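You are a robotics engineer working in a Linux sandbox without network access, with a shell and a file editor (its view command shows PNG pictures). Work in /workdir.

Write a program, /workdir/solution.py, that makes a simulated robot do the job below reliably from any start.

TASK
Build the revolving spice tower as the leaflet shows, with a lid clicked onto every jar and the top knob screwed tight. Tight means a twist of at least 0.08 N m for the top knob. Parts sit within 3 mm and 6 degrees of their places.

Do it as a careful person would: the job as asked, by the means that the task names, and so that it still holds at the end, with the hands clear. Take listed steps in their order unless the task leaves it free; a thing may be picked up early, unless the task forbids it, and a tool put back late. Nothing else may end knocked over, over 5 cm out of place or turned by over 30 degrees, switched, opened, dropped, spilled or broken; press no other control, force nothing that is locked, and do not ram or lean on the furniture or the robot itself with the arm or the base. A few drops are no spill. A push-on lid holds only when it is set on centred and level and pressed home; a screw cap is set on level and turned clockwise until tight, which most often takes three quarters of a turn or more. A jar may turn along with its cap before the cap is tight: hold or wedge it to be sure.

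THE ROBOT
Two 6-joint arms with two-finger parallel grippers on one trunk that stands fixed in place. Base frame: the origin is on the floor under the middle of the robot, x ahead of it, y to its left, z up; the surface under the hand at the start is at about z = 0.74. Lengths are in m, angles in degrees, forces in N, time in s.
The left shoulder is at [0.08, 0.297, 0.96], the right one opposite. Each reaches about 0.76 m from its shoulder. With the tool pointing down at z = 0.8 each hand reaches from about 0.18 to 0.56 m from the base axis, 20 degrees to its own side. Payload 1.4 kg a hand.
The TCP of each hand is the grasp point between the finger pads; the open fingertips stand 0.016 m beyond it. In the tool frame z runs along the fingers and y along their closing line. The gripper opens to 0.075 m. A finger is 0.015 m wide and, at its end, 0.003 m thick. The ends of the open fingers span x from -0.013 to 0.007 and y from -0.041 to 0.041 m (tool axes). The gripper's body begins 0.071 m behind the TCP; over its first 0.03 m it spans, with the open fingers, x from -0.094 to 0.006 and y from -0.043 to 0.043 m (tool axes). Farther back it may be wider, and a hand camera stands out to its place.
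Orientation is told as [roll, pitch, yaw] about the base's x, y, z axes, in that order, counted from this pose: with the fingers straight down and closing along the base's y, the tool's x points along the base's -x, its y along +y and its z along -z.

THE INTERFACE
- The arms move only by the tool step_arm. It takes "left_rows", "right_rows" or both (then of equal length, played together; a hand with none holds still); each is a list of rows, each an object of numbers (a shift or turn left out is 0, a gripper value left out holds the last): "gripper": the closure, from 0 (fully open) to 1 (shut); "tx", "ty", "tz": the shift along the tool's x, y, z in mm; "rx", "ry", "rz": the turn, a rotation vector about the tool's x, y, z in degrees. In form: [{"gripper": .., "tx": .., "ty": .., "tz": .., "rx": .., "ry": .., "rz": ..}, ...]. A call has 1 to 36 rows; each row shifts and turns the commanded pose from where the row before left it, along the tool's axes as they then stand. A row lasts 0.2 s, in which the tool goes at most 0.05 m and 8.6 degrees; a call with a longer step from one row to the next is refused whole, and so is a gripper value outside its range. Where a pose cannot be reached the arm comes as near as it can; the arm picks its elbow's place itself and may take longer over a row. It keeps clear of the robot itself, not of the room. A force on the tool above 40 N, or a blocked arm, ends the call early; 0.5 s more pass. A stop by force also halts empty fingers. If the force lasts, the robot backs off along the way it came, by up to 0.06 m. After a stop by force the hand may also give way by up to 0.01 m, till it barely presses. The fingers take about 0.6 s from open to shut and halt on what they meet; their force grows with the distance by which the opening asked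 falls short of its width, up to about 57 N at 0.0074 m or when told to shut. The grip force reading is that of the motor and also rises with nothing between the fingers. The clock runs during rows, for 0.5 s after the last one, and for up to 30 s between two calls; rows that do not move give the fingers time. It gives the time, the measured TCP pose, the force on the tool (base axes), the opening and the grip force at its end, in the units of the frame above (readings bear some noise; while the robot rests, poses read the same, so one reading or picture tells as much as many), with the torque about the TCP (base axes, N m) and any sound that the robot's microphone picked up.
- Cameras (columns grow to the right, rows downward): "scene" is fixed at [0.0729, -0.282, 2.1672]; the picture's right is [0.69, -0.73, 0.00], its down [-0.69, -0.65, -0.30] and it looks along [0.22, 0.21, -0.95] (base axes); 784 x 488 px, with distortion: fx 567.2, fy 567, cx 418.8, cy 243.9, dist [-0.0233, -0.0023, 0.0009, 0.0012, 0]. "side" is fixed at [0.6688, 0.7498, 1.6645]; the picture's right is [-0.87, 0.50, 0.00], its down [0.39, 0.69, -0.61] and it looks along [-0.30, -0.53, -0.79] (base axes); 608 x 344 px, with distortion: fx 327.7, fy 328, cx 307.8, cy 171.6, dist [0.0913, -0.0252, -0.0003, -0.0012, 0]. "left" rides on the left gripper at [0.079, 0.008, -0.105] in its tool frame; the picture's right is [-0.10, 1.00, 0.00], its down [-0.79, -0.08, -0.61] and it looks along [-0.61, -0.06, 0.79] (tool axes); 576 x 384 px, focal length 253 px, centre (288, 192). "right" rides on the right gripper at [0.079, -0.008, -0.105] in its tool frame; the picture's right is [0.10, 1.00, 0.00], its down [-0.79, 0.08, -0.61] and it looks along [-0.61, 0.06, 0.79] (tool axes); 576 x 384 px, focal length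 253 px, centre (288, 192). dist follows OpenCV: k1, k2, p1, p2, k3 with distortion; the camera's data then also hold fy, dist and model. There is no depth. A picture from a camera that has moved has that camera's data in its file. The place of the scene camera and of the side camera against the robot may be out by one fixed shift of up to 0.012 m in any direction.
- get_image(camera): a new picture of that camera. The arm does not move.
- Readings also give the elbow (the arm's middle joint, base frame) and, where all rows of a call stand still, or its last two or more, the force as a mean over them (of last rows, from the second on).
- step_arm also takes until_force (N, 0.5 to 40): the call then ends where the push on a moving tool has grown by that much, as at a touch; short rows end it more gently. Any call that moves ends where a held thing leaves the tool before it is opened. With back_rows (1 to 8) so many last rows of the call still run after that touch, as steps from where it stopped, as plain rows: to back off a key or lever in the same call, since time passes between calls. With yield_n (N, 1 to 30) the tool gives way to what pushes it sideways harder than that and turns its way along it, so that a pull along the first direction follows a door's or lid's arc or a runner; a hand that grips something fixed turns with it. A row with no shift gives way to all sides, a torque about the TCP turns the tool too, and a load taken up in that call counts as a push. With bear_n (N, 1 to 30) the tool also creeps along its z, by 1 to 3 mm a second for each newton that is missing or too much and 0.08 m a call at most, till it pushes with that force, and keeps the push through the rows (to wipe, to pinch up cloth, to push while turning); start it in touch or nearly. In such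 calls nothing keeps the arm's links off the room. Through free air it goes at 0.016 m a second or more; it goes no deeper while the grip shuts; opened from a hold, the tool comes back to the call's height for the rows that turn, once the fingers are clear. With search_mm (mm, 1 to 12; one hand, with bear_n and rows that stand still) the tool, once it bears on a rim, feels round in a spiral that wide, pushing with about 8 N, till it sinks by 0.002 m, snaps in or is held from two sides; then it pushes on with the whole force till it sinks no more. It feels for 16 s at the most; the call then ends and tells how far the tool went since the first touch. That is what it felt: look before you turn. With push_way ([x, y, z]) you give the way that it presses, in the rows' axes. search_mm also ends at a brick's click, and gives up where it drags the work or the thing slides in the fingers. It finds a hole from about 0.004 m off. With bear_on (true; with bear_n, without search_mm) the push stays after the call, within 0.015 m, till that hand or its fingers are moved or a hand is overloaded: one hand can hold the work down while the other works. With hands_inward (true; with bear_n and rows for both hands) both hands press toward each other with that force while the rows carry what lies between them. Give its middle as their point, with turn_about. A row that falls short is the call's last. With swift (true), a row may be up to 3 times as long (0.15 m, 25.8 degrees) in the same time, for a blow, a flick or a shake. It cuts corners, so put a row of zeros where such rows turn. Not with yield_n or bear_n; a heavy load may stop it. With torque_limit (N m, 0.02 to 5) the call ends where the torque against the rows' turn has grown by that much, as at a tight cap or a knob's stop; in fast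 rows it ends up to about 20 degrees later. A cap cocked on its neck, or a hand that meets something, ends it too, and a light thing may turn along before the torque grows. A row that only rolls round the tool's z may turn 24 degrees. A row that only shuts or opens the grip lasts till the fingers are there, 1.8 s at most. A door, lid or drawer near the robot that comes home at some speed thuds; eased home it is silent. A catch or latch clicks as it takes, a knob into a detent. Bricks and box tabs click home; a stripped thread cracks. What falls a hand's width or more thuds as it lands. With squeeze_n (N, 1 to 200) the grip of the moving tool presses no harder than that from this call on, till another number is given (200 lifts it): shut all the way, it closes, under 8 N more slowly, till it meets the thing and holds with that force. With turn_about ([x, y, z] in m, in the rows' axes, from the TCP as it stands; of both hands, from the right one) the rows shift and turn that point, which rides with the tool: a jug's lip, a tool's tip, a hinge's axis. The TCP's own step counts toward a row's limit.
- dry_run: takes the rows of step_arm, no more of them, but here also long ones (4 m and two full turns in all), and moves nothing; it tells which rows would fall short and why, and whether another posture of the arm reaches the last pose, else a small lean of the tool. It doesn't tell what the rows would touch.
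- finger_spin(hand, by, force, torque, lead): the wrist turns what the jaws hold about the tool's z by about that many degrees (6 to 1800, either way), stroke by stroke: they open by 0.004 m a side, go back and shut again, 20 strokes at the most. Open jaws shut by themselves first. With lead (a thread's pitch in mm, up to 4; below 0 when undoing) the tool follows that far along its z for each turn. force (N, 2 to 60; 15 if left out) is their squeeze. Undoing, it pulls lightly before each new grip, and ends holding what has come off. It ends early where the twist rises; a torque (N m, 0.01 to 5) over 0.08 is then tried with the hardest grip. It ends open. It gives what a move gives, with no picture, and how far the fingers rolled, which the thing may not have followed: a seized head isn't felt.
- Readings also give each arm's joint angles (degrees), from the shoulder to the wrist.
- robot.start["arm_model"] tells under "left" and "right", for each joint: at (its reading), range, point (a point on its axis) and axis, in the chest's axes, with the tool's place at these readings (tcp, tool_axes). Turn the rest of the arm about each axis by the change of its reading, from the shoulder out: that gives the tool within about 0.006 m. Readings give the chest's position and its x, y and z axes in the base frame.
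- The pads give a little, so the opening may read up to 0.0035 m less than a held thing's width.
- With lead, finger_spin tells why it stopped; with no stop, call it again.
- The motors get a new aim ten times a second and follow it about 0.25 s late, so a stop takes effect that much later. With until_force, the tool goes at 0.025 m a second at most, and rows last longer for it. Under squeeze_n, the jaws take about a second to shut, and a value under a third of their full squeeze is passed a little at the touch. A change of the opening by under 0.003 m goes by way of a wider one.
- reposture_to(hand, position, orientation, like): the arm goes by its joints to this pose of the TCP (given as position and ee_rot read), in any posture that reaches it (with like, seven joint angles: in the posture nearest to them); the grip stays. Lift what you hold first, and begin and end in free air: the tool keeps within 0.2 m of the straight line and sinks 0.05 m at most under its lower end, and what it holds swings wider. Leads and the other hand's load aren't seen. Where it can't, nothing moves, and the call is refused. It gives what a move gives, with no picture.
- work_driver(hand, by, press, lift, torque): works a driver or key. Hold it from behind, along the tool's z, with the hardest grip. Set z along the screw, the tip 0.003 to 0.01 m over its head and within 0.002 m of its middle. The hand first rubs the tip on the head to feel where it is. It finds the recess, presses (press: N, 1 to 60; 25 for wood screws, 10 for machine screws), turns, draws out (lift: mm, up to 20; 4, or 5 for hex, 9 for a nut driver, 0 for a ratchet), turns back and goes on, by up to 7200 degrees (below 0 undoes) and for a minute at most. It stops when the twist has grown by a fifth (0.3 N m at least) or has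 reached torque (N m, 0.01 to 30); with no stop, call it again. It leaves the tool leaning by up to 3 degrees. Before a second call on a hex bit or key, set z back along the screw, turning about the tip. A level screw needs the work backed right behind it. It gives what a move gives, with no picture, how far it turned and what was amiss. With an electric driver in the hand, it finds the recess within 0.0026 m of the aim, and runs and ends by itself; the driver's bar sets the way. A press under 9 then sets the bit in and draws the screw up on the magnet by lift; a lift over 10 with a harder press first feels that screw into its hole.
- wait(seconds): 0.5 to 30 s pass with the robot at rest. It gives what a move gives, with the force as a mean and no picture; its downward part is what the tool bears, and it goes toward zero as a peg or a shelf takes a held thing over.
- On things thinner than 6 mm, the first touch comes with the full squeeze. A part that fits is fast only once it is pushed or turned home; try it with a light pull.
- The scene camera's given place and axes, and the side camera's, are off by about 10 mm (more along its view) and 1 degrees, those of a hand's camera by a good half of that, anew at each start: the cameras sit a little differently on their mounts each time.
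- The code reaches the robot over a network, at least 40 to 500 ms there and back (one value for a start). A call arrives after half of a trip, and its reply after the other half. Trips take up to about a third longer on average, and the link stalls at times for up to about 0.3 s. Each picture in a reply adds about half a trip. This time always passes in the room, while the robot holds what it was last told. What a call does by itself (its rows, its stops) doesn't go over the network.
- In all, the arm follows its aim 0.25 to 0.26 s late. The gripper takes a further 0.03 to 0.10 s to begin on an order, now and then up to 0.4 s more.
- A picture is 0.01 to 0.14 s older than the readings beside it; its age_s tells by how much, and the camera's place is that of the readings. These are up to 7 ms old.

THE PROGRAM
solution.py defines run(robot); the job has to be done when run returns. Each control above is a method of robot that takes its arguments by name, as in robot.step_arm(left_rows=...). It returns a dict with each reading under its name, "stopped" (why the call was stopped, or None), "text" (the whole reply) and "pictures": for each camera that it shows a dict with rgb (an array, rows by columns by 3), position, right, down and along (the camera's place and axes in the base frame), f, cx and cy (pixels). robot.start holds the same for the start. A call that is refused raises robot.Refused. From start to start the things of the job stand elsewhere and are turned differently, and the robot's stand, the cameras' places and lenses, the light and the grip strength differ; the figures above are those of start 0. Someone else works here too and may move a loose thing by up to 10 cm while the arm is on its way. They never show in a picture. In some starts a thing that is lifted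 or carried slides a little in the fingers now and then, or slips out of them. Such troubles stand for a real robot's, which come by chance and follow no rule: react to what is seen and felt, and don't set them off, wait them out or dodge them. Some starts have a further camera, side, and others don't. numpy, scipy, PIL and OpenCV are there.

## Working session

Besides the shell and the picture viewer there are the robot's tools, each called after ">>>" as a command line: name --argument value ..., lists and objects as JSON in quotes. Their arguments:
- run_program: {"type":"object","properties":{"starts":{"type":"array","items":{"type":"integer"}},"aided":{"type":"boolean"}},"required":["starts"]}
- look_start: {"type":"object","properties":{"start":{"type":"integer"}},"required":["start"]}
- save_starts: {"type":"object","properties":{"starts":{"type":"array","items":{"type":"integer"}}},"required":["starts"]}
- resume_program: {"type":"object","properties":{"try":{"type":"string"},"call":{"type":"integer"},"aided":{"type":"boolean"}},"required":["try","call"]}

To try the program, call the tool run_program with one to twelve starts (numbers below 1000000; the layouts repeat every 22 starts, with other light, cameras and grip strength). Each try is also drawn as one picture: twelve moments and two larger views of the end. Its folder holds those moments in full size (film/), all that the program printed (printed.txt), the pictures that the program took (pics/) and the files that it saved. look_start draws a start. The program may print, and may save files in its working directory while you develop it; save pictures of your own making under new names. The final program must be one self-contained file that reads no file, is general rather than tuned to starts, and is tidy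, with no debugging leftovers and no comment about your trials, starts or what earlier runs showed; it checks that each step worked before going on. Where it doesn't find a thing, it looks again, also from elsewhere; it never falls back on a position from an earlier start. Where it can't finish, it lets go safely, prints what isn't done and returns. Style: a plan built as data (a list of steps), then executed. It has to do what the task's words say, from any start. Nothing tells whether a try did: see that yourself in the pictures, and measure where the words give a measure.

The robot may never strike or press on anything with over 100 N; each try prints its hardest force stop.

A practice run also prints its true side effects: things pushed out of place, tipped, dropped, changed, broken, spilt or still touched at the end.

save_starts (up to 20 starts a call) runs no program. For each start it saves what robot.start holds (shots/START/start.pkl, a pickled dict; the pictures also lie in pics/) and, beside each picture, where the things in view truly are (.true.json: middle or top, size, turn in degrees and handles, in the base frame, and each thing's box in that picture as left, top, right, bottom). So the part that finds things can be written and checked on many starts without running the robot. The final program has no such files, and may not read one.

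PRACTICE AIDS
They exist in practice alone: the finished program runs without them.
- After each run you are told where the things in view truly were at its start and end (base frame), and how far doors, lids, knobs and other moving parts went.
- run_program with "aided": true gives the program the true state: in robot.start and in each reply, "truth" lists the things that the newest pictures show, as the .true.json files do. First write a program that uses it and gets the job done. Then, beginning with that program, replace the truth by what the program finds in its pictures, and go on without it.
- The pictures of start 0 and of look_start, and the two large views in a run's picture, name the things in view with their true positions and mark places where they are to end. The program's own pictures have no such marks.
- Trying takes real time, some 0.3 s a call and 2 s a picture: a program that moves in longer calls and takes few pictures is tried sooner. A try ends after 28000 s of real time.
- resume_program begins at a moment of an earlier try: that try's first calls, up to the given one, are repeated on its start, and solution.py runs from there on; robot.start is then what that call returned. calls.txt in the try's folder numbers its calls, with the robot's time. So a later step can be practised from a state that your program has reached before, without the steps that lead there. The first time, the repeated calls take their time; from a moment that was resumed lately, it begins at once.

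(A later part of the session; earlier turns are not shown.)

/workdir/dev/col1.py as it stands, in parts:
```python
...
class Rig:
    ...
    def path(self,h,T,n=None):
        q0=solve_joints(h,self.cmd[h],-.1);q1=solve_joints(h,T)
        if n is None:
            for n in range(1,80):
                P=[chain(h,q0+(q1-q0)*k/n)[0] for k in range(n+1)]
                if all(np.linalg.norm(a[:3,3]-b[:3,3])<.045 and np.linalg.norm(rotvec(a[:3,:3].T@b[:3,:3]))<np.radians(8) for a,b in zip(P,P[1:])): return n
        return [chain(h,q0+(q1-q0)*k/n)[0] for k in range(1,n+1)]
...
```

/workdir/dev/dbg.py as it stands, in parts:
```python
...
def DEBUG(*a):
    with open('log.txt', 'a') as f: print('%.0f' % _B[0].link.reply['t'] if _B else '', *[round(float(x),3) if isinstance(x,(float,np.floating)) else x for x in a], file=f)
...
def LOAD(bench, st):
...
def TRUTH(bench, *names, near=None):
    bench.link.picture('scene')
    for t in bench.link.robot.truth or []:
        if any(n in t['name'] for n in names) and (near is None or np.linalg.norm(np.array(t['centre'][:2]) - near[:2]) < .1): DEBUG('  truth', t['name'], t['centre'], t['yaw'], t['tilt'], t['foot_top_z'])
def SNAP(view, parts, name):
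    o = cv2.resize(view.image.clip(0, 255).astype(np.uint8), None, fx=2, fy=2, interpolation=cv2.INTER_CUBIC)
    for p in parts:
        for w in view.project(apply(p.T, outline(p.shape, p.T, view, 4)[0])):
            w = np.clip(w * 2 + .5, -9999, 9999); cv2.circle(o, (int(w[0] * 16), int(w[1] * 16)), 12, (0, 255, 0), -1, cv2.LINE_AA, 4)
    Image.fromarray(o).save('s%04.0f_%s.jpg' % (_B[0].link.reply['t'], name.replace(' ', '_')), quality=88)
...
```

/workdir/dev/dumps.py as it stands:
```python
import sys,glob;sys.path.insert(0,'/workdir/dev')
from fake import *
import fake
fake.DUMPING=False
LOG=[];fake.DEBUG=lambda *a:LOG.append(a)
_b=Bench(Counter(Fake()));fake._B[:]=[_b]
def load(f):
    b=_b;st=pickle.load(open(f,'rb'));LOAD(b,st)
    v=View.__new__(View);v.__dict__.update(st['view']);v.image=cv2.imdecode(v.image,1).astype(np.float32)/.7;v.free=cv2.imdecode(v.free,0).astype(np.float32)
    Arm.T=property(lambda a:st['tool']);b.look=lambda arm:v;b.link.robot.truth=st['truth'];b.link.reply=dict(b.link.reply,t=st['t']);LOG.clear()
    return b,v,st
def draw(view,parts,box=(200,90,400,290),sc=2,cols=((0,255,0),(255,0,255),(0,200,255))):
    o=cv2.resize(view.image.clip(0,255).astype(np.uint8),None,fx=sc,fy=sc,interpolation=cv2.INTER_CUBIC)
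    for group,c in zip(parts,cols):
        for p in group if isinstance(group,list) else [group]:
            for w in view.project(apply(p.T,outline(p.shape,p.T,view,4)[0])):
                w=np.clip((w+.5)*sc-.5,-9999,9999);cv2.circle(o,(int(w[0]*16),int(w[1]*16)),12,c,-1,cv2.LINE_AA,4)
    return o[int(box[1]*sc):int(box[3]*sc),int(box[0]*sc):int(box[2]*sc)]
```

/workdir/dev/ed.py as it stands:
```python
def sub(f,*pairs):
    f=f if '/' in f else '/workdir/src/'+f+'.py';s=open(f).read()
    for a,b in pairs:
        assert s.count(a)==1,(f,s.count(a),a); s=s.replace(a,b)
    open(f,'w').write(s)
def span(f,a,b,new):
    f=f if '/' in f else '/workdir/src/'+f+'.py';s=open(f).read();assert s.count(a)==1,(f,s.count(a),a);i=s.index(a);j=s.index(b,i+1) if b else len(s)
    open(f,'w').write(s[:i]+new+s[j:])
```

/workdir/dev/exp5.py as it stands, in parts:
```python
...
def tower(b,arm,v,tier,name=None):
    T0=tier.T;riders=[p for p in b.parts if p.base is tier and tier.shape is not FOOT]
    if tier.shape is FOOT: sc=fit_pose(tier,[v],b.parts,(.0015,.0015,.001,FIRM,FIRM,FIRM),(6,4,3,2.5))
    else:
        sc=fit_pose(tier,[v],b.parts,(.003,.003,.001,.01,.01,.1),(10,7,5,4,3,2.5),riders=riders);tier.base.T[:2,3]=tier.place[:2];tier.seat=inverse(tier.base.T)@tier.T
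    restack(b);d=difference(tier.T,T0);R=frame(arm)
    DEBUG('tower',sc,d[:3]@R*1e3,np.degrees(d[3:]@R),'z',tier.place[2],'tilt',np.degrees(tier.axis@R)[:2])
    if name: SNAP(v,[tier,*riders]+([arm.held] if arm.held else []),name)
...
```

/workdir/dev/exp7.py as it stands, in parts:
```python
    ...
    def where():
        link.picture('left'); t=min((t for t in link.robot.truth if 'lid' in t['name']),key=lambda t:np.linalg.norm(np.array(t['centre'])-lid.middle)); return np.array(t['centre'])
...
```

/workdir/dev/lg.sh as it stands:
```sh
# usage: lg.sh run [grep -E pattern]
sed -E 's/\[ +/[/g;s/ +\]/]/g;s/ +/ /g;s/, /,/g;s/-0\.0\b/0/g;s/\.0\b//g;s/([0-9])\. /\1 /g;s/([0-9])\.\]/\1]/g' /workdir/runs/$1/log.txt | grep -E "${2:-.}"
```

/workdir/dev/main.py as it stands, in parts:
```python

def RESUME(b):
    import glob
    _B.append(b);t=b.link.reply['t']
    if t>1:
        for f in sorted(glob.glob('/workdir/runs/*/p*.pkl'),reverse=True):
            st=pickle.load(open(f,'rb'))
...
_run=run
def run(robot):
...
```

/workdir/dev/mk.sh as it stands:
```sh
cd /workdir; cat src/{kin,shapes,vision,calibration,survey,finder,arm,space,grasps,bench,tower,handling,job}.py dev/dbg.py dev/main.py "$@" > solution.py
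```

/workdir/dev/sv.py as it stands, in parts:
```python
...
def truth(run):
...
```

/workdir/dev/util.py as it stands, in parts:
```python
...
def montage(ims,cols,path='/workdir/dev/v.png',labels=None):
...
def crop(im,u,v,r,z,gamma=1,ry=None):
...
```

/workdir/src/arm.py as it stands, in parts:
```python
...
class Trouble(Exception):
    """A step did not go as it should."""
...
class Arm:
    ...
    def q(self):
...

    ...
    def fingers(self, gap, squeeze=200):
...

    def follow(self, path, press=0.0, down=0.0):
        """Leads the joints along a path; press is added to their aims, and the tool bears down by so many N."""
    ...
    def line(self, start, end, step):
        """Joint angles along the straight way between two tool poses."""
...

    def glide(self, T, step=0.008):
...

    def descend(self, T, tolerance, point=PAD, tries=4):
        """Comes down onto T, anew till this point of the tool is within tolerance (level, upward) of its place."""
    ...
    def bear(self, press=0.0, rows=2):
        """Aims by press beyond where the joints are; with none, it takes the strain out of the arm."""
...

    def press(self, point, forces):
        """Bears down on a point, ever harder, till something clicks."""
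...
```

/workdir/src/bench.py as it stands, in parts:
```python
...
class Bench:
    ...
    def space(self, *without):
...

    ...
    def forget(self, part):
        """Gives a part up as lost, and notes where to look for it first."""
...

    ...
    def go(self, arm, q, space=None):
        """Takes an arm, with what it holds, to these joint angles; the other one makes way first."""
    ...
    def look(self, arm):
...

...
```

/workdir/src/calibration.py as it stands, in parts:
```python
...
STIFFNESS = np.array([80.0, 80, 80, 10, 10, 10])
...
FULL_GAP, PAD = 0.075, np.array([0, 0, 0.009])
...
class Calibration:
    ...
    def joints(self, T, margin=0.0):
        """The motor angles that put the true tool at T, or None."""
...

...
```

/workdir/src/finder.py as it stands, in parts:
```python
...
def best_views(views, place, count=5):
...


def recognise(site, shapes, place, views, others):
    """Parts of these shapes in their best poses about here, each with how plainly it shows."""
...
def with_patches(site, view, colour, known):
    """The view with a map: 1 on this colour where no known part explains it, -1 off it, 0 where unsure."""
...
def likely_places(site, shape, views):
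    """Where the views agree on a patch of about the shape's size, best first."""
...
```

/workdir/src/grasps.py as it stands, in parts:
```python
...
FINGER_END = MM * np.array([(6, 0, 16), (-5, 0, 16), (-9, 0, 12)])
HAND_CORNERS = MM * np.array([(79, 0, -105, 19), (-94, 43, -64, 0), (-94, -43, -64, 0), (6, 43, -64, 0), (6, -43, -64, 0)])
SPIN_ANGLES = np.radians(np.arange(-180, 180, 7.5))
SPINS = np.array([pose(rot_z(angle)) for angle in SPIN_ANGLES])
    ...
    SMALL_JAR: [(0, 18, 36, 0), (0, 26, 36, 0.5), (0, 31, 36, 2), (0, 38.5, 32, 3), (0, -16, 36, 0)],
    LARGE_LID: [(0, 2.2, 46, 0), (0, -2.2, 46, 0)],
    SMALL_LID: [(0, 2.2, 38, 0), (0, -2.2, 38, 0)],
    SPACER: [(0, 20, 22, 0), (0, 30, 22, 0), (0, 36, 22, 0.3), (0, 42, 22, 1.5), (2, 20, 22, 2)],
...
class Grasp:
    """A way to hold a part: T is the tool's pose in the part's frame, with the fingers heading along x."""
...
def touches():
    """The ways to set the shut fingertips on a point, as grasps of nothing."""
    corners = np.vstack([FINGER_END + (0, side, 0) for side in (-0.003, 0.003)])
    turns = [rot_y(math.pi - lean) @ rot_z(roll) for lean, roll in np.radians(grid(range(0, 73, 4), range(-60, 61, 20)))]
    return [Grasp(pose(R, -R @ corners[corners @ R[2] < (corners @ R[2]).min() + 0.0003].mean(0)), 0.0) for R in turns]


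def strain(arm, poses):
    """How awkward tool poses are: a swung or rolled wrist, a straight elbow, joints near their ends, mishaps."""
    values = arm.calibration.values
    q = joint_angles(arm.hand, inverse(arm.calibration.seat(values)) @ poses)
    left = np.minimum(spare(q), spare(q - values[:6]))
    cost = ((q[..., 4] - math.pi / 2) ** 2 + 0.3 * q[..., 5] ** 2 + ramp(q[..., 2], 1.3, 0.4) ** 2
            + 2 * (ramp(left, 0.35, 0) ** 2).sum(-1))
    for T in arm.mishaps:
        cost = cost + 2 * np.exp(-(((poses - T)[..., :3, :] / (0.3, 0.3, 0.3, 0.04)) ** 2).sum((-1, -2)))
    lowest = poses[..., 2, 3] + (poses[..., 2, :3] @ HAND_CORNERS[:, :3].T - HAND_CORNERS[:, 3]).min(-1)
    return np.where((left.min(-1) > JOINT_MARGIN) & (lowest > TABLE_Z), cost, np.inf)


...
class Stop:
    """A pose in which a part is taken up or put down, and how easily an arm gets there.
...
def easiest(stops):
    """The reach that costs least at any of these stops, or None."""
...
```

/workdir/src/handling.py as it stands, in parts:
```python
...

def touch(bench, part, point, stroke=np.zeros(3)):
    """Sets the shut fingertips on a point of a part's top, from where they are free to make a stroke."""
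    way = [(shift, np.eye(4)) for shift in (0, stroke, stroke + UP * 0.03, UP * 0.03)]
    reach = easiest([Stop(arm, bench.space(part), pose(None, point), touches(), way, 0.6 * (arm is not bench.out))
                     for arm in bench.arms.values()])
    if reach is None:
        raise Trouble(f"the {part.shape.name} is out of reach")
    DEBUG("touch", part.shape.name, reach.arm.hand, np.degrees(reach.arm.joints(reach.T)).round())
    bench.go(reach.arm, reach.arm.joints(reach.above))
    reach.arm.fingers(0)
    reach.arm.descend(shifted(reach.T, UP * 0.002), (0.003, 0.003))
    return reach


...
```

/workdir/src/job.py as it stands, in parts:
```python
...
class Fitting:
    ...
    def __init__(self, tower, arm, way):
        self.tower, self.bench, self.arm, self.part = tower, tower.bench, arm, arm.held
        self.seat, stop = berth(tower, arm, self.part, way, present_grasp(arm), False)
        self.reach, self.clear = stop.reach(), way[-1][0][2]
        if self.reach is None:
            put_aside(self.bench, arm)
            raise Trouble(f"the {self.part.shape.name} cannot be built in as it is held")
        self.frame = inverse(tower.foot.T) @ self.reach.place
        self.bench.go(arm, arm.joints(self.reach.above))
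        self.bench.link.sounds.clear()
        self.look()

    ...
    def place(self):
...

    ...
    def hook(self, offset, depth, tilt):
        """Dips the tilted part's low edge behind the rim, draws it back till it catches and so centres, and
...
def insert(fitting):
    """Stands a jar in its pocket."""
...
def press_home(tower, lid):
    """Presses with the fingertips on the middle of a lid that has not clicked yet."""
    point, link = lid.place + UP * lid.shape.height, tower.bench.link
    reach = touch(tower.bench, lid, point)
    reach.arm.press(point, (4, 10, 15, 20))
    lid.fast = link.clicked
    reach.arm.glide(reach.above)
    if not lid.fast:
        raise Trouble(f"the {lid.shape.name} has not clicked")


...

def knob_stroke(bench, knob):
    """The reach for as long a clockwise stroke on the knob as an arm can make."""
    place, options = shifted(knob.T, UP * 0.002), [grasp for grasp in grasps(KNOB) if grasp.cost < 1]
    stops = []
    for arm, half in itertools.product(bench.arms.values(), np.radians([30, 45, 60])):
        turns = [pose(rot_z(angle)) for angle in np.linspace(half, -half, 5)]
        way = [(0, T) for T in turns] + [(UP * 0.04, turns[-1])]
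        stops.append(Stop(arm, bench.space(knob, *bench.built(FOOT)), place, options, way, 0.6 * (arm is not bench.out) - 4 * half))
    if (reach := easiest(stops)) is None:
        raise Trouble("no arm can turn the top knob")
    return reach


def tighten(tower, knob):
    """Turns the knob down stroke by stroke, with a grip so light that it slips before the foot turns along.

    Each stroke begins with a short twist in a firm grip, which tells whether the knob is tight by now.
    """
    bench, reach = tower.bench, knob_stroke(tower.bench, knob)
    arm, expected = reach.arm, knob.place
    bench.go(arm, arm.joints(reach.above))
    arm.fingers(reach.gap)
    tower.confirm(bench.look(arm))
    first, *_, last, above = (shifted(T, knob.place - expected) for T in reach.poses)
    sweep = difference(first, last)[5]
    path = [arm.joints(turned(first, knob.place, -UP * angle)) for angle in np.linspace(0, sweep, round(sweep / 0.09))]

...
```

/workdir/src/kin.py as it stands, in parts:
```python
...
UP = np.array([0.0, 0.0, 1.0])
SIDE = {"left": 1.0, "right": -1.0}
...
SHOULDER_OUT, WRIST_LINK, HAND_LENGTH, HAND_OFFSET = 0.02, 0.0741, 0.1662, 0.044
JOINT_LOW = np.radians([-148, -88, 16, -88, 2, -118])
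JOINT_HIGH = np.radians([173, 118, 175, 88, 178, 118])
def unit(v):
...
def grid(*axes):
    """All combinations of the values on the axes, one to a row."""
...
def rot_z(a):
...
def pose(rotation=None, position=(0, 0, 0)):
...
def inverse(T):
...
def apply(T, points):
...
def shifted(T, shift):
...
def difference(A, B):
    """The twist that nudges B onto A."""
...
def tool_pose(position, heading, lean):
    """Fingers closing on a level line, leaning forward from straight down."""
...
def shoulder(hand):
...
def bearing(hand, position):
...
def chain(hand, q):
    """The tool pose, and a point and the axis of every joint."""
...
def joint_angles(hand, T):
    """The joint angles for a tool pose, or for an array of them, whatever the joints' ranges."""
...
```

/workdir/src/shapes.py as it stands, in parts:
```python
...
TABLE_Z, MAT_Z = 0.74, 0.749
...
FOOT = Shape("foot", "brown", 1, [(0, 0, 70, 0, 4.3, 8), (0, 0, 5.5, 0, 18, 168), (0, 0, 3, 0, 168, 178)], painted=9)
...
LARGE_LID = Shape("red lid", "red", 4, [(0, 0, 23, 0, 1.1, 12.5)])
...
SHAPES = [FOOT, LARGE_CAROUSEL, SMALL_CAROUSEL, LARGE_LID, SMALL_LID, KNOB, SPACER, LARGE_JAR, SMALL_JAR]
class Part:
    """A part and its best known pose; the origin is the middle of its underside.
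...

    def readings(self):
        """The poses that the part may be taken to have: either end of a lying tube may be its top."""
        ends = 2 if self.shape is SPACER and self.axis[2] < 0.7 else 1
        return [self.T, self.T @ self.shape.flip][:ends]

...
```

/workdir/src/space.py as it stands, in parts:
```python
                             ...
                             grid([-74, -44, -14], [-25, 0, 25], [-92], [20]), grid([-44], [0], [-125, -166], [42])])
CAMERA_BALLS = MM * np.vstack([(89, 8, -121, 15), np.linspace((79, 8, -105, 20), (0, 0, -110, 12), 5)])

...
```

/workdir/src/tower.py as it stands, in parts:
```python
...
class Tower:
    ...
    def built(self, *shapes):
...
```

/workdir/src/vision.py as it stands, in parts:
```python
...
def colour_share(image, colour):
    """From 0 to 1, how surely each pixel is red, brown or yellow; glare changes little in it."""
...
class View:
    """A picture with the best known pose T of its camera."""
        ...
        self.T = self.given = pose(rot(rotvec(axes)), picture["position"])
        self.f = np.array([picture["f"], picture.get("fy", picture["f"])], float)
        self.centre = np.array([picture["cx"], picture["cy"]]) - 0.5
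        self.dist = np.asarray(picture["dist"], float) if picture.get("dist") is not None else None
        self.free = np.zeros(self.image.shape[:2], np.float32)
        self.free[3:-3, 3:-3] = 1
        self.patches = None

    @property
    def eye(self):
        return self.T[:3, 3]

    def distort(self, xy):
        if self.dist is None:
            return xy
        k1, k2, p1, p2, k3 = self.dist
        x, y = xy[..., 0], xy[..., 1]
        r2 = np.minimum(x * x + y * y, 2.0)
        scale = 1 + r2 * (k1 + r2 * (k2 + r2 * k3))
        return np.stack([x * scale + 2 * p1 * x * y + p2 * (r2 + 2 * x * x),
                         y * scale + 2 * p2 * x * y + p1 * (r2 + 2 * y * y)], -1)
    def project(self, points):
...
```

```bash
cd /workdir && cat dev/far1.py dev/exp7.py dev/top.py; bash dev/lg.sh 020_start48 | cut -c1-200 | head -40
```

```text
import sys;sys.path.insert(0,'/workdir/dev')
from fake import *
hand='left';r=.023
def best(gap,rolls,floor=MAT_Z):
    balls=hand_balls(hand,gap);nf=2*len(FINGER_BALLS);res={}
    for lean,roll in grid(np.arange(36,84,2),rolls):
        R0=rot_y(math.pi-math.radians(lean))@rot_z(math.radians(roll))
        p=balls[:,:3]@R0.T;low=p[:,2]-balls[:,3];z0=TABLE_Z-low[:nf].min()
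        if (low[nf:]+z0).min()<floor+.001: continue
        k=low+z0<TABLE_Z+.011;k[nf:]=False
        rad=np.sqrt(np.maximum(balls[k,3]**2-np.maximum(p[k,2]+z0-TABLE_Z-.011,0)**2,0))
        for h in range(-70,71,5):
            Rz=rot_z(math.radians(h));P=p[k]@Rz.T
            for phi in (0,10,20,30,45,60):
                d=np.array([-math.sin(math.radians(phi)),math.cos(math.radians(phi)),0]);i=(P@d+rad).argmax();c=P[i]+d*(rad[i]+r)
                D=np.arange(.66,.78,.001);T=np.tile(pose(Rz@R0),(len(D),1,1));T[:,0,3]=.06+D-c[0];T[:,1,3]=.3-c[1];T[:,2,3]=z0
                q=joint_angles(hand,T);ok=(spare(q).min(1)>.06)&(q[:,2]>math.radians(24))
                if ok.any() and D[ok].max()>res.get(phi,(0,))[0]: res[phi]=(round(D[ok].max(),3),lean,roll,h)
    return res
for rolls in ([0],range(-30,31,10),range(-60,61,10),range(-110,111,10)):
    print(list(rolls)[-1],{k:tuple(map(float,v)) for k,v in best(0,rolls).items()})
# far parts per layout from the scene pictures
import json
for L in range(22):
    s=pickle.load(open(f'/workdir/shots/{L}/start.pkl','rb'));pic=s['pictures']['scene'];v=View('scene',pic,wood_gains([np.float32(pic['rgb'])]))
    out=[]
    for t in json.load(open(f'/workdir/shots/{L}/pics/000_scene.true.json'))['things']:
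        d=min(np.linalg.norm(np.array(t['centre'][:2])-shoulder(h)[:2]) for h in SIDE)
        if d>.675: out.append((t['name'],t['centre'],round(d,3)))
    if out: print(L,out)

def execute(tower, step):
    if step is not PLAN[0]: return
    bench=tower.bench; arm=bench.arms['left']; link=bench.link
    lid=min(bench.loose(LARGE_LID),key=lambda p:np.linalg.norm(p.place[:2]-(.57,.424)))
    def where():
        link.picture('left'); t=min((t for t in link.robot.truth if 'lid' in t['name']),key=lambda t:np.linalg.norm(np.array(t['centre'])-lid.middle)); return np.array(t['centre'])
    spot=np.array([.56,.52,.74]); h=bearing('left',spot)
    for lean in (40,62,76):
        R=tool_pose((0,0,0),h,math.radians(lean))[:3,:3]; T=pose(R,spot-UP*(FINGER_END@R[2]).min())
        try:
            bench.go(arm,arm.joints(shifted(T,UP*.1))); arm.fingers(.05)
            cam=moved_balls(T,CAMERA_BALLS); z0=max(.74-(cam[:,2]-cam[:,3]).min(),0)
            arm.glide(shifted(T,UP*(z0+.01)))
            for dz in (0,-.006,-.012,-.018,-.024)[:3 if lean==40 else 5]:
                arm.follow([arm.joints(shifted(T,UP*(z0+dz+k))) for k in (.004,.002,0)])
                A=arm.T; cam=moved_balls(A,CAMERA_BALLS)
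                DEBUG('lean',lean,dz*1e3,LEAN(A),'tip',(apply(A,FINGER_END)[:,2].min()-.74)*1e3,'cam',((cam[:,2]-cam[:,3])[:2]-.74)*1e3,link.reply['left_force'])
            SNAP(bench.look(arm),[], 'lean%d'%lean)
            for c in link.robot.start['pictures']:
                if c=='side': link.picture(c)
            arm.bear(); arm.glide(shifted(T,UP*.1))
        except Trouble as t: DEBUG('T',t)
    inward=unit((shoulder('left')-lid.place)*(1,1,0)); h=bearing('left',lid.place)
    for lean,force,way in ((20,2,1),(20,6,1),(48,3,1)):
        R=tool_pose((0,0,0),h,math.radians(lean))[:3,:3]; T=pose(R,lid.place+UP*.0125-R@FINGER_END[0]-inward*.008)
        bench.go(arm,arm.joints(shifted(T,UP*.04))); a=where(); arm.fingers(0); arm.glide(T,.005)
        arm.follow([arm.joints(T)]*2+arm.line(T,shifted(T,inward*.018),.002),down=force); f=link.reply['left_force']
        arm.bear(); arm.glide(shifted(arm.T,UP*.04)); b=where(); lid.T=shifted(lid.T,b-a); DEBUG('drag',lean,force,(b-a)*1e3,f)
    for off,squeeze in ((9,6),(12,6),(14,6),(12,200),(16,6),(18,6)):
        R=tool_pose((0,0,0),h,math.radians(48))[:3,:3]; T=pose(R,lid.place+inward*off*MM-(R@FINGER_END[1])*(1,1,0)+UP*(.001-(R@FINGER_END[0])[2]))
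        arm.fingers(.056); bench.go(arm,arm.joints(shifted(T,UP*.04))); a=where(); arm.descend(T,(.001,.0015)); arm.fingers(0,squeeze); g=arm.gap
        SNAP(bench.look(arm),[lid],'pinch')
        arm.follow(arm.line(T,shifted(T,inward*.012),.003)); g2=arm.gap; arm.fingers(.056); arm.glide(shifted(arm.T,UP*.04)); b=where(); lid.T=shifted(lid.T,b-a)
        DEBUG('pinch',off,squeeze,g*1e3,g2*1e3,(b-a)*1e3)
    raise Trouble('done')
import sys;sys.path.insert(0,'/workdir/dev')
from fake import *
from util import montage
ims=[];Ls=list(map(int,sys.argv[1:]))
for L in Ls:
    pic=pickle.load(open(f'/workdir/shots/{L}/start.pkl','rb'))['pictures']['scene'];v=View('scene',pic,1)
    xs,ys=np.arange(.9,.5,-.002),np.arange(.7,-.75,-.002)
    P=grid(xs,ys,[.748]).reshape(len(xs),len(ys),3);im=sample(v.image,v.project(P)).clip(0,255).astype(np.uint8)
    d=np.minimum(*[np.linalg.norm(P[...,:2]-shoulder(h)[:2],axis=-1) for h in SIDE]);im[np.abs(d-.69)<.001]=(0,255,0);ims.append(im)
montage(ims,2,labels=[str(L) for L in Ls])
76 resumed /workdir/runs/019_start48/p01.pkl 75.7
87 lean 40 0 40 tip 2.26 cam [37.99 27.26] [-0.2,0.4,2.3]
89 lean 40 -6 40 tip 2.413 cam [38.01 27.3] [-1.2,-1.2,4.4]
90 lean 40 -12 40 tip 2.623 cam [38.11 27.41] [-5.9,-2.1,7.9]
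102 lean 62 0 62 tip 27.257 cam [3.89 0.13] [-1.8,-2,1.6]
104 lean 62 -6 62 tip 20.033 cam [-3.23 -7] [-3.7,-0.8,1]
106 lean 62 -12 62 tip 20.812 cam [-3.03 -6.72] [-3.3,-1.7,4.5]
107 lean 62 -18 62 tip 20.928 cam [-2.76 -6.47] [-6.2,-1.5,9.8]
109 lean 62 -24 62 tip 20.757 cam [-2.94 -6.65] [-9.8,-4.4,16.7]
120 lean 76 0 76 tip 63.136 cam [1.37 2.13] [-1.3,-1.1,1.3]
122 lean 76 -6 76 tip 60.609 cam [-1.64 -0.83] [-2.9,-1.1,4.3]
123 lean 76 -12 76 tip 61.498 cam [-1.56 -0.65] [-7.8,-2.2,11.7]
125 lean 76 -18 77 tip 62.983 cam [-1.43 -0.36] [-8.3,-4.1,15]
126 lean 76 -24 77 tip 63.251 cam [-1.46 -0.35] [-12.5,-5.8,22.7]
145 drag 20 2 [-8 -3 0] [5.1,1.6,1]
157 drag 20 6 [-6 -1 0] [4.1,1.6,2.5]
170 drag 48 3 [0 0 0] [3.1,1.1,1.7]
177 descend [[0.7,0.7,1.1]]
185 pinch 9 6 43.5 43.5 [-9 -3 0]
194 descend [[-0.3,1.2,1.1],[-0.5,0.3,1.3]]
202 pinch 12 6 41.8 41.6 [-12 -2 0]
217 descend [[2.2,-0.2,2.1],[0.6,-0.4,1.7],[-2,-0.5,1.2],[-1.7,-1.5,1.4]]
227 pinch 14 6 0 0 [14 1 0]
243 descend [[-1.7,0.9,1.5],[1.7,1,1.6],[-2.6,1,1.4],[0.8,1.1,1.2]]
250 pinch 12 200 0 0 [101 33 0]
263 descend [[-0.3,-1.3,1.3],[-0.6,-1,1.1],[0.3,-0.8,1.1]]
272 pinch 16 6 0 0 [17 3 0]
278 descend [[-0.5,-0.1,1.2]]
288 pinch 18 6 0 0 [22 5 0]
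295 END
```

```bash
cd /workdir && cat > dev/far2.py <<'EOF'
from sv import *
# reach of the pad point by lean, and the far parts of all layouts
for lean in (44,48,52,54,56,60,70,80):
    out=[]
    for low,el in ((.0022,19),(.0022,24),(.0022,30),(.022,24),(.0475,24)):
        R=tool_pose((0,0,0),0,math.radians(lean))[:3,:3];best=0
        for d in np.arange(.6,.8,.001):
            T=pose(R,shoulder('left')*(1,1,0)+(d-(R@PAD)[0],0,TABLE_Z+low-(FINGER_END@R[2]).min()));q=joint_angles('left',T)
            if q[2]>math.radians(el): best=d
        out.append(round(best,3))
    print(lean,out,'camera corner',round(1e3*(.0022-(FINGER_END@R[2]).min()+R[2]@(.101,0,-.123)),1))
for n in range(22):
    T=truth('start%d'%n);o=[]
    for t in T:
        d=min(np.linalg.norm((t['centre']-shoulder(h))[:2]) for h in SIDE)
        if d>.66:o.append('%s %.3f z%.3f'%(t['name'],d,t['foot_top_z'][0]))
    print(n,o)
EOF
python3 dev/far2.py
```

```text
44 [np.float64(0.677), np.float64(0.675), np.float64(0.672), np.float64(0.675), np.float64(0.673)] camera corner 36.2
48 [np.float64(0.691), np.float64(0.689), np.float64(0.686), np.float64(0.689), np.float64(0.688)] camera corner 24.6
52 [np.float64(0.704), np.float64(0.703), np.float64(0.7), np.float64(0.703), np.float64(0.702)] camera corner 12.9
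54 [np.float64(0.71), np.float64(0.709), np.float64(0.706), np.float64(0.709), np.float64(0.709)] camera corner 7.0
56 [np.float64(0.716), np.float64(0.715), np.float64(0.712), np.float64(0.716), np.float64(0.716)] camera corner 1.2
60 [np.float64(0.727), np.float64(0.725), np.float64(0.722), np.float64(0.727), np.float64(0.728)] camera corner -10.6
70 [np.float64(0.748), np.float64(0.746), np.float64(0.743), np.float64(0.749), np.float64(0.752)] camera corner -39.5
80 [np.float64(0.758), np.float64(0.756), np.float64(0.753), np.float64(0.761), np.float64(0.765)] camera corner -67.2
0 ['small spice jar 0.665 z0.740', 'large spice jar lid 0.665 z0.740']
1 []
2 ['large spice jar 0.735 z0.740', 'small spice jar 0.674 z0.740']
3 []
4 []
5 ['small spice jar 0.707 z0.740']
6 ['large spice jar 0.683 z0.740']
7 []
8 ['large spice jar lid 0.681 z0.740']
9 ['large spice jar lid 0.680 z0.740']
10 []
11 ['small spice jar 0.663 z0.740']
12 []
13 ['large spice jar lid 0.668 z0.740']
14 ['large spice jar 0.699 z0.740', 'small spice jar 0.676 z0.737', 'large spice jar lid 0.727 z0.740']
15 []
16 []
17 ['large spice jar lid 0.686 z0.740']
18 ['large spice jar lid 0.662 z0.740']
19 ['large spice jar lid 0.705 z0.740']
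20 ['large spice jar lid 0.697 z0.740']
21 ['large spice jar lid 0.668 z0.740']
```

```bash
cd /workdir && python3 dev/top.py 14 4 9 19 20 17
```

```text
(no output)
```

View /workdir/dev/v.png

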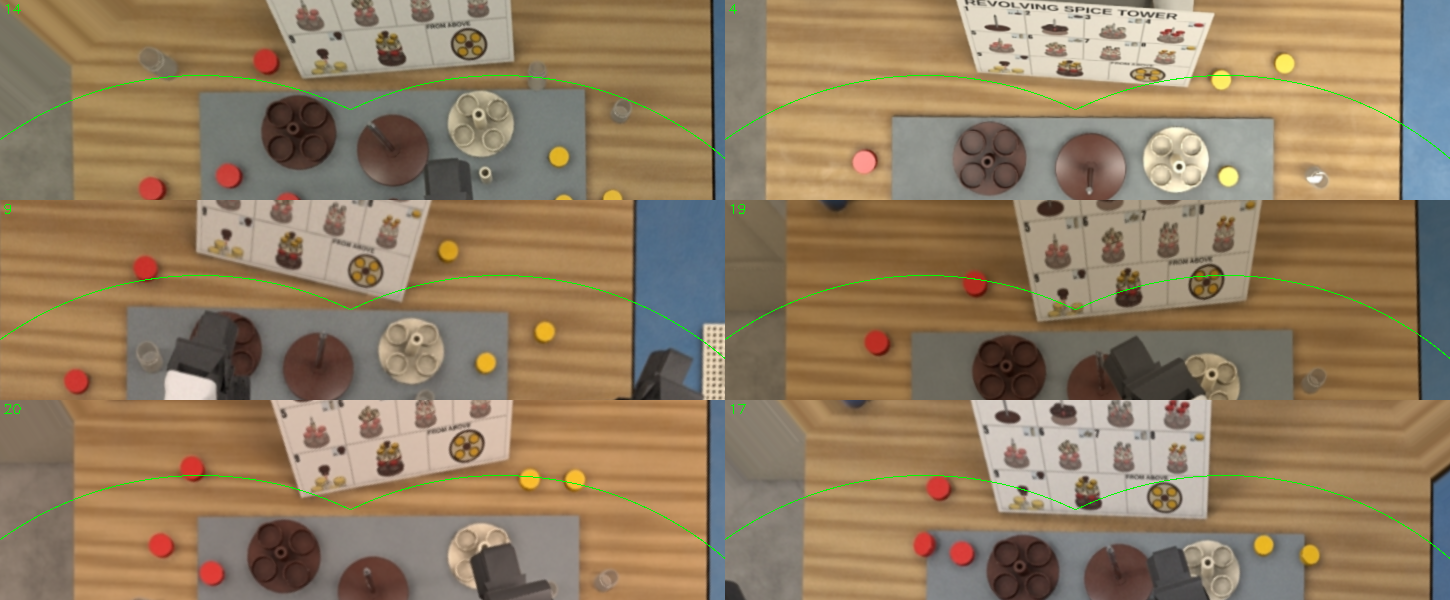

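```bash
cd /workdir && cat > /tmp/e.py <<'EOF'
import sys;sys.path.insert(0,'/workdir/dev')
from ed import *
sub('kin',("[-148, -88, 16, -88, 2, -118]","[-148, -88, 26, -88, 2, -118]"))
sub('space',("np.vstack([(89, 8, -121, 15), np.linspace((79, 8, -105, 20), (0, 0, -110, 12), 5)])",
"np.vstack([grid([89], [-4, 8, 20], [-121], [11.5]), grid([70], [0, 16], [-107], [17]),\n                               np.linspace((50, 6, -107, 18), (0, 0, -110, 12), 4)])"))
sub('grasps',("(79, 0, -105, 19)","(89, 0, -121, 11)"),
("LARGE_LID: [(0, 2.2, 46, 0),","LARGE_LID: [(0, 2.2, 46, 0), (4, 2.2, 46, 3),"),("SMALL_LID: [(0, 2.2, 38, 0),","SMALL_LID: [(0, 2.2, 38, 0), (4, 2.2, 38, 3),"),
("range(-60, 61, 20)","range(-80, 81, 20)"),
('''def strain(arm, poses):''','''def hooks(shape):
    """The ways to lay the shut fingers across a part's top, with their tips just beyond its edge."""
    found = []
    for tip, aside in itertools.product(touches(), np.radians([-50, -25, 0, 25, 50])):
        if tip.T[2, 2] > -0.9:
            ahead = unit(tip.T[:3, 2] * (1, 1, 0))
            found.append(Grasp(shifted(tip.T, rot_z(aside) @ ahead * shape.radius + ahead * 0.005), 0.0))
    return found


def strain(arm, poses):'''))
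span('handling','def touch(bench','','''def touch(bench, part, options, extra=0.0, stroke=np.zeros(3)):
    """Sets the shut fingers on a part's top in one of these ways, from where they are free to make a stroke."""
    top, way = pose(None, part.top), [(shift, np.eye(4)) for shift in (0, stroke, stroke + UP * 0.03, UP * 0.03)]
    reach = easiest([Stop(arm, bench.space(part), top, options, way, extra + 0.6 * (arm is not bench.out))
                     for arm in bench.arms.values()])
    if reach is None:
        raise Trouble(f"the {part.shape.name} is out of reach")
    DEBUG("touch", part.shape.name, reach.arm.hand, np.degrees(reach.arm.joints(reach.T)).round(), (apply(reach.T, (0, 0, .016)) - part.top) @ rot_z(bearing(reach.arm.hand, part.place)) * 1e3, math.degrees(math.acos(-reach.T[2, 2])))
    bench.go(reach.arm, reach.arm.joints(reach.above))
    reach.arm.fingers(0)
    reach.arm.descend(shifted(reach.T, UP * 0.002), (0.003, 0.003))
    return reach


def draw_near(bench, part):
    """Drags a lid that lies too far off by its far edge; it has to be looked for afterwards."""
    inward = unit(min((shoulder(hand) - part.place for hand in SIDE), key=np.linalg.norm) * (1, 1, 0))
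    options = hooks(part.shape)
    behind = np.array([SPINS[:, :3, :3] @ unit(apply(hook.T, FINGER_END[0]) * (1, 1, 0)) @ -inward for hook in options])
    reach = touch(bench, part, options, np.where(behind > 0.3, 12 * (1 - behind), np.inf), inward * 0.05)
    arm = reach.arm
    bench.forget(part)
    TRUTH(bench, "lid", near=part.place)
    arm.follow([arm.joints(reach.T)] * 3, down=2.5)
    DEBUG("hooked", (apply(arm.T, (0, 0, .016)) - part.top) @ rot_z(bearing(arm.hand, part.place)) * 1e3, bench.link.reply[arm.hand + "_force"])
    SNAP(bench.look(arm), [part], "drag")
    arm.follow(arm.line(reach.T, reach.poses[1], 0.003), down=2.5)
    DEBUG("hooked", (apply(arm.T, (0, 0, .016)) - part.top) @ rot_z(bearing(arm.hand, part.place)) * 1e3, bench.link.reply[arm.hand + "_force"])
    SNAP(bench.look(arm), [part], "drag")
    arm.bear()
    arm.glide(reach.poses[2])
    TRUTH(bench, "lid", near=part.place)
''')
sub('shapes',('''    def readings(self):''','''    @property
    def top(self):
        return self.place + self.axis * self.shape.height

    def readings(self):'''))
sub('job',('''    point, link = lid.place + UP * lid.shape.height, tower.bench.link
    reach = touch(tower.bench, lid, point)
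    reach.arm.press(point, (4, 10, 15, 20))
    lid.fast = link.clicked
''','''    reach = touch(tower.bench, lid, touches())
    reach.arm.press(lid.top, (4, 10, 15, 20))
    lid.fast = tower.bench.link.clicked
'''),("def knob_stroke(bench, knob):","def knob_stroke(tower, knob):"),("    stops = []\n","    bench, stops = tower.bench, []\n"),("*bench.built(FOOT)","tower.foot"),("knob_stroke(tower.bench, knob)","knob_stroke(tower, knob)"))
EOF
python3 /tmp/e.py; bash dev/mk.sh; bash dev/lg.sh 019_start58 "search|FORGET|not conf|touch" | head -20 | cut -c1-200; bash dev/lg.sh 019_start48 "search|FORGET|not conf|touch" | head -12 | cut -c1-200; ls runs/019_start58/search*
```

```text
882 touch red lid left [14 88 30 7 81 -64]
911 FORGET red lid [0.78 0.12 0.74]
936 === saved search0936 call 473
936 search 4 [('red lid',[0.774,0.123,0.74],[0,0,1])] []
936 touch red lid left [11 87 32 6 99 67]
957 TROUBLE something is in the way of the left hand ['fetch','draw_near','touch','descend']
957 touch red lid left [14 87 33 5 81 -64]
973 FORGET red lid [0.77 0.12 0.74]
997 === saved search0997 call 507
997 search 4 [] ['red lid']
1059 === saved search1059 call 546
1059 search 17 [('red lid',[0.776,0.122,0.74],[0,0,1])] []
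1059 touch red lid left [14 88 30 7 81 -64]
1079 FORGET red lid [0.78 0.12 0.74]
1104 === saved search1104 call 571
1104 search 4 [('red lid',[0.774,0.123,0.74],[0,0,1])] []
1104 touch red lid left [14 87 33 5 81 -64]
1123 FORGET red lid [0.77 0.12 0.74]
1147 === saved search1147 call 596
1147 search 4 [] ['red lid']
945 FORGET yellow lid [0.54 -0.3 0.75]
962 === saved search0962 call 453
962 search 4 [('yellow lid',[0.616,-0.252,0.749],[0,0,1])] []
1129 touch yellow lid left [32 35 81 21 90 1]
1143 touch yellow lid right [-9 85 26 15 90 -2]
1168 FORGET yellow lid [0.77 -0.41 0.74]
1193 === saved search1193 call 572
1193 search 4 [('yellow lid',[0.768,-0.411,0.74],[0,0,1])] []
1193 touch yellow lid right [-9 85 26 15 90 -2]
1207 FORGET yellow lid [0.77 -0.41 0.74]
1232 === saved search1232 call 593
1232 search 4 [('yellow lid',[0.768,-0.411,0.74],[0,0,1])] []
runs/019_start58/search0936.pkl
runs/019_start58/search0997.pkl
runs/019_start58/search1059.pkl
runs/019_start58/search1104.pkl
runs/019_start58/search1147.pkl
runs/019_start58/search1208.pkl
runs/019_start58/search1266.pkl
runs/019_start58/search1303.pkl
runs/019_start58/search1364.pkl
runs/019_start58/search1404.pkl
runs/019_start58/search1441.pkl
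```

```bash
cd /workdir && cat > dev/se.py <<'EOF'
from dumps import *
import util
def loads(f):
    b=_b;st=pickle.load(open(f,'rb'));LOAD(b,st);V=[]
    for d in st['views']:
        v=View.__new__(View);v.__dict__.update(d);v.image=v.image.astype(np.float32);v.free=v.free.astype(np.float32);V.append(v)
    return b,V
from dumps import _b
if __name__=='__main__':
    ims=[]
    for f in sys.argv[4:]:
        b,V=loads('/workdir/runs/'+f);shape=[s for s in SHAPES if s.name==sys.argv[1]][0];p=Part(shape,pose(None,(float(sys.argv[2]),float(sys.argv[3]),.74)))
        marked=[with_patches(b.site,v,shape.colour,b.parts) for v in V];pl=likely_places(b.site,shape,marked);print(np.round(pl,3))
        for x in pl[:3]: print([(round(s,2),q.place.round(3)) for s,q in recognise(b.site,[shape],x,marked,b.parts)])
        for v in best_views(V,p.middle,4):
            c=v.project(p.middle);im=draw(v,[p],(0,0,900,900),1)*(.5+.5*v.free[...,None]);ims.append(util.crop(im,*c,80,2))
    util.montage(ims,4)
EOF
python3 dev/se.py "red lid" .775 .122 019_start58/search0936.pkl 019_start58/search0997.pkl
```

```text
[[0.779 0.12  0.746]]
[(np.float64(0.91), array([0.774, 0.123, 0.74 ]))]
[[0.779 0.12  0.746]]
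[(np.float64(0.37), array([0.786, 0.121, 0.74 ]))]
```

View /workdir/dev/v.png

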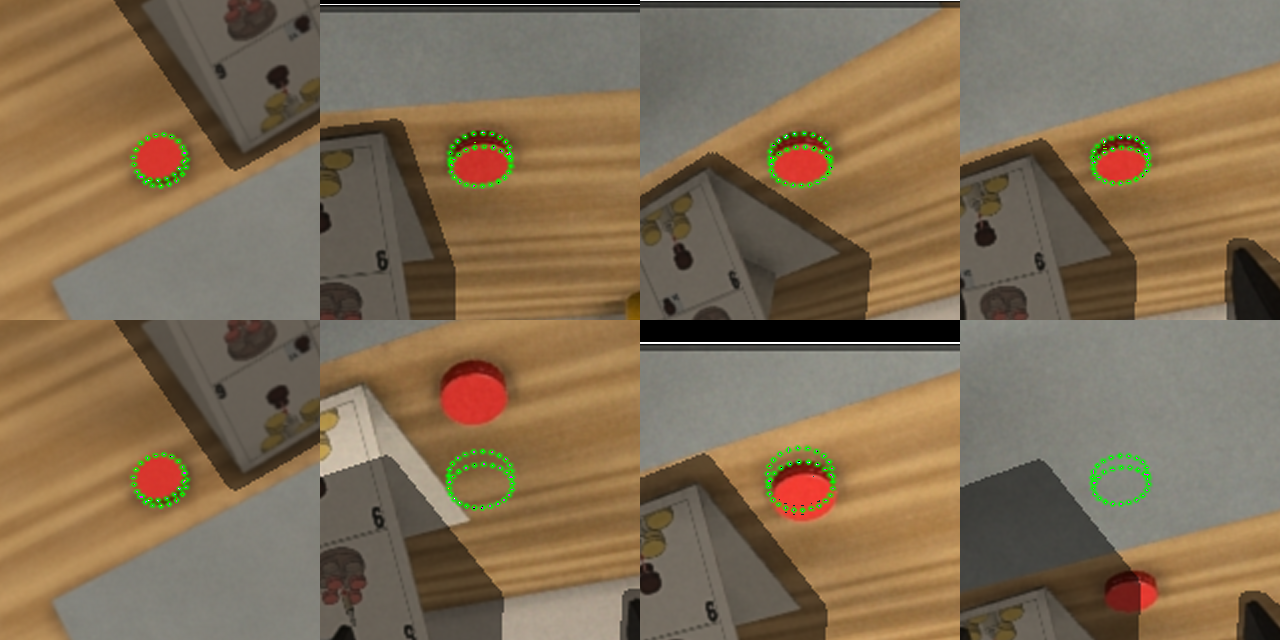

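```bash
cd /workdir && cat > /tmp/t.py <<'EOF'
import sys;sys.path.insert(0,'/workdir/dev')
from se import *
for f in ('search0936','search0997','search1147'):
    b,V=loads('/workdir/runs/019_start58/%s.pkl'%f)
    for v in V[:-1]: print(f,(difference(v.given,v.T)*[1e3,1e3,1e3,57.3,57.3,57.3]).round(1),np.degrees(v.q).round(),np.degrees(v.drive/STIFFNESS).round(1),(inverse(chain(v.camera,v.q)[0])@v.given)[:3,3]*1e3)
EOF
python3 /tmp/t.py; awk '$2>970 && $2<1000' runs/019_start58/calls.txt | tr '\n' ';'
```

```text
search0936 [-3.7  7.7  2.5  0.7  3.5  3.3] [ 22.  37.  62.  49. 106.  22.] [ 0.1 -0.9 -0.6  0.5  0.2  0.3] [  79.88     7.068 -105.257]
search0936 [-5.3  8.2  4.7  0.4  4.4  3.6] [14. 40. 55. 61. 90.  2.] [-0.2  0.8 -1.1  1.  -0.2 -0.5] [  79.66     6.777 -105.159]
search0936 [-10.2   7.5   1.7  -0.8   5.    3.4] [  2.  38.  61.  49.  75. -18.] [-0.3 -0.7 -0.3  0.2 -0.6 -0.4] [  79.682    6.937 -105.058]
search0997 [-6.1  8.5  3.2  0.   4.4  3.7] [12. 55. 27. 67. 91.  2.] [-0.1  1.  -3.3  2.2  0.4  0.6] [  79.958    6.922 -105.121]
search0997 [-7.6  6.2  3.3  0.4  4.8  3.4] [14. 37. 57. 58. 91.  2.] [ 0.3  1.1 -1.4  1.9  0.2  0.4] [  81.005    6.957 -105.743]
search0997 [-5.7  8.6  4.5  0.2  4.5  3.7] [12. 59. 25. 70. 91.  2.] [-0.2 -0.9 -1.2 -0.6 -0.2  0.2] [  80.565    6.859 -103.765]
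search1147 [-5.6  8.2  6.1 -0.1  3.8  3.7] [12. 57. 23. 70. 91.  2.] [-0.1 -1.2  1.4 -1.1  0.4  0.6] [  78.644    7.027 -105.932]
search1147 [-7.5  6.4  4.1  0.3  4.4  3.4] [14. 37. 57. 58. 91.  2.] [ 0.4  1.3 -1.5  2.   0.4  0.4] [  80.448    7.187 -106.612]
search1147 [-5.1  8.4  3.4  0.2  4.4  3.7] [12. 58. 24. 70. 91.  2.] [-0.2 -0.8  0.6 -1.7  0.1  0.2] [  80.218    6.836 -103.009]
489 970.1 s step_arm;490 971.5 s step_arm;491 973.1 s step_arm;492 974.3 s step_arm;493 974.4 s get_image;494 978.0 s step_arm;495 978.1 s get_image;496 979.2 s step_arm;497 981.2 s step_arm;498 982.4 s step_arm;499 986.3 s step_arm;500 986.4 s get_image;501 988.0 s step_arm;502 988.1 s get_image;503 989.8 s step_arm;504 989.9 s get_image;505 996.4 s step_arm;506 997.2 s reposture_to;507 997.2 s get_image;508 998.3 s step_arm;
```

```bash
cd /workdir && cat > /tmp/t.py <<'EOF'
import sys,json;sys.path.insert(0,'/workdir/dev')
from se import *
J={f:json.load(open(f)) for f in glob.glob('/workdir/runs/019_start58/pics/*left.json')}
p=Part(LARGE_LID,pose(None,(.775,.122,.74)))
for f in ('search0936','search0997','search1104','search1147'):
    b,V=loads('/workdir/runs/019_start58/%s.pkl'%f)
    for v in V[:-1]:
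        k=min(J,key=lambda k:np.linalg.norm(J[k]['position']-v.given[:3,3]))
        m=colour_share(v.image,'red')>.5;n,L,S,C=cv2.connectedComponentsWithStats(np.uint8(m));c=v.project(p.middle);C=C[1:][S[1:,4]>100]
        print(f,k[-14:],J[k]['age_s'],np.degrees(v.q).round(),v.eye.round(3),(min(C,key=lambda x:np.linalg.norm(x-c))-c).round())
EOF
python3 /tmp/t.py; python3 - <<'EOF'
import pickle
d=pickle.load(open('/workdir/runs/005_start22/data.pkl','rb'));s=d['shots'][1];print(s.keys());print({k:(v if k not in('pic','truth') else '') for k,v in s.items()})
EOF
```

```text
search0936 /514_left.json 0.102 [ 22.  37.  62.  49. 106.  22.] [0.436 0.122 1.005] [ 0. -1.]
search0936 /516_left.json 0.109 [14. 40. 55. 61. 90.  2.] [0.437 0.203 1.025] [0. 0.]
search0936 /518_left.json 0.097 [  2.  38.  61.  49.  75. -18.] [0.485 0.306 1.004] [ 0. -1.]
search0997 /549_left.json 0.092 [12. 55. 27. 67. 91.  2.] [0.492 0.206 1.021] [2. 6.]
search0997 /551_left.json 0.113 [14. 37. 57. 58. 91.  2.] [0.437 0.207 1.033] [ 5. 56.]
search0997 /553_left.json 0.1 [12. 59. 25. 70. 91.  2.] [0.49  0.204 1.002] [ -3. -43.]
search1104 /614_left.json 0.109 [ 22.  38.  61.  49. 106.  21.] [0.436 0.123 1.004] [ 1. -1.]
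search1104 /616_left.json 0.104 [14. 40. 54. 61. 91.  2.] [0.437 0.203 1.027] [0. 0.]
search1104 /618_left.json 0.111 [  2.  38.  60.  49.  75. -18.] [0.485 0.307 1.007] [ 0. -1.]
search1147 /639_left.json 0.121 [12. 57. 23. 70. 91.  2.] [0.491 0.207 1.021] [ -1. -21.]
search1147 /641_left.json 0.105 [14. 37. 57. 58. 91.  2.] [0.437 0.208 1.034] [ 6. 66.]
search1147 /643_left.json 0.103 [12. 58. 24. 70. 91.  2.] [0.489 0.205 1.01 ] [ -1. -17.]
dict_keys(['cam', 'tag', 'pic', 'read', 'truth', 'cmd'])
{'cam': 'side', 'tag': 'parked', 'pic': '', 'read': {'stopped': None, 'text': "t: 4.4\nleft_position: [0.1194, 0.557, 0.9966]\nleft_ee_rot: [0.5, -9.1, 74.6]\nleft_force: [0.7, -0.9, -1.4]\nleft_moment: [0.02, -0.02, 0.01]\nleft_finger_gap: 0.0749\nleft_finger_force: 0.1\nleft_joint angles: [-76.6, -0.6, 0.0, 100.6, 70.9, 90.2, -1.9]\nleft_elbow: [0.0642, 0.3171, 1.2239]\nright_position: [0.1241, -0.5614, 0.9958]\nright_ee_rot: [-0.2, -9.1, -74.7]\nright_force: [1.7, -1.5, 1.1]\nright_moment: [0.02, 0.04, -0.01]\nright_finger_gap: 0.0749\nright_finger_force: 0.0\nright_joint angles: [-76.1, 0.7, 0.0, 99.4, 70.9, 89.9, -1.4]\nright_elbow: [0.066, -0.3219, 1.224]\nleft joints allow a turn about the tool's z of: [120.0, -120.0]\nright joints allow a turn about the tool's z of: [120.0, -120.0]\nchest position: [-0.0002, -0.0001, 0.96]\nchest axes: [[1.0, -0.0001, 0.0], [0.0001, 1.0, 0.0], [0.0, 0.0, 1.0]]", 't': 4.4, 'left_position': [0.1194, 0.557, 0.9966], 'left_ee_rot': [0.5, -9.1, 74.6], 'left_force': [0.7, -0.9, -1.4], 'left_moment': [0.02, -0.02, 0.01], 'left_finger_gap': 0.0749, 'left_finger_force': 0.1, 'left_joint angles': [-76.6, -0.6, 0.0, 100.6, 70.9, 90.2, -1.9], 'left_elbow': [0.0642, 0.3171, 1.2239], 'right_position': [0.1241, -0.5614, 0.9958], 'right_ee_rot': [-0.2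, -9.1, -74.7], 'right_force': [1.7, -1.5, 1.1], 'right_moment': [0.02, 0.04, -0.01], 'right_finger_gap': 0.0749, 'right_finger_force': 0.0, 'right_joint angles': [-76.1, 0.7, 0.0, 99.4, 70.9, 89.9, -1.4], 'right_elbow': [0.066, -0.3219, 1.224], "left joints allow a turn about the tool's z of": [120.0, -120.0], "right joints allow a turn about the tool's z of": [120.0, -120.0], 'chest position': [-0.0002, -0.0001, 0.96], 'chest axes': [[1.0, -0.0001, 0.0], [0.0001, 1.0, 0.0], [0.0, 0.0, 1.0]]}, 'truth': '', 'cmd': {'left': array([[-0.254887  , -0.96592583,  0.04494346,  0.12      ],
       [-0.95125124,  0.25881905,  0.16773126,  0.56      ],
       [-0.17364818,  0.        , -0.98480775,  1.        ],
       [ 0.        ,  0.        ,  0.        ,  1.        ]]), 'right': array([[-0.254887  ,  0.96592583,  0.04494346,  0.12      ],
       [ 0.95125124,  0.25881905, -0.16773126, -0.56      ],
       [-0.17364818,  0.        , -0.98480775,  1.        ],
       [ 0.        ,  0.        ,  0.        ,  1.        ]])}}
```

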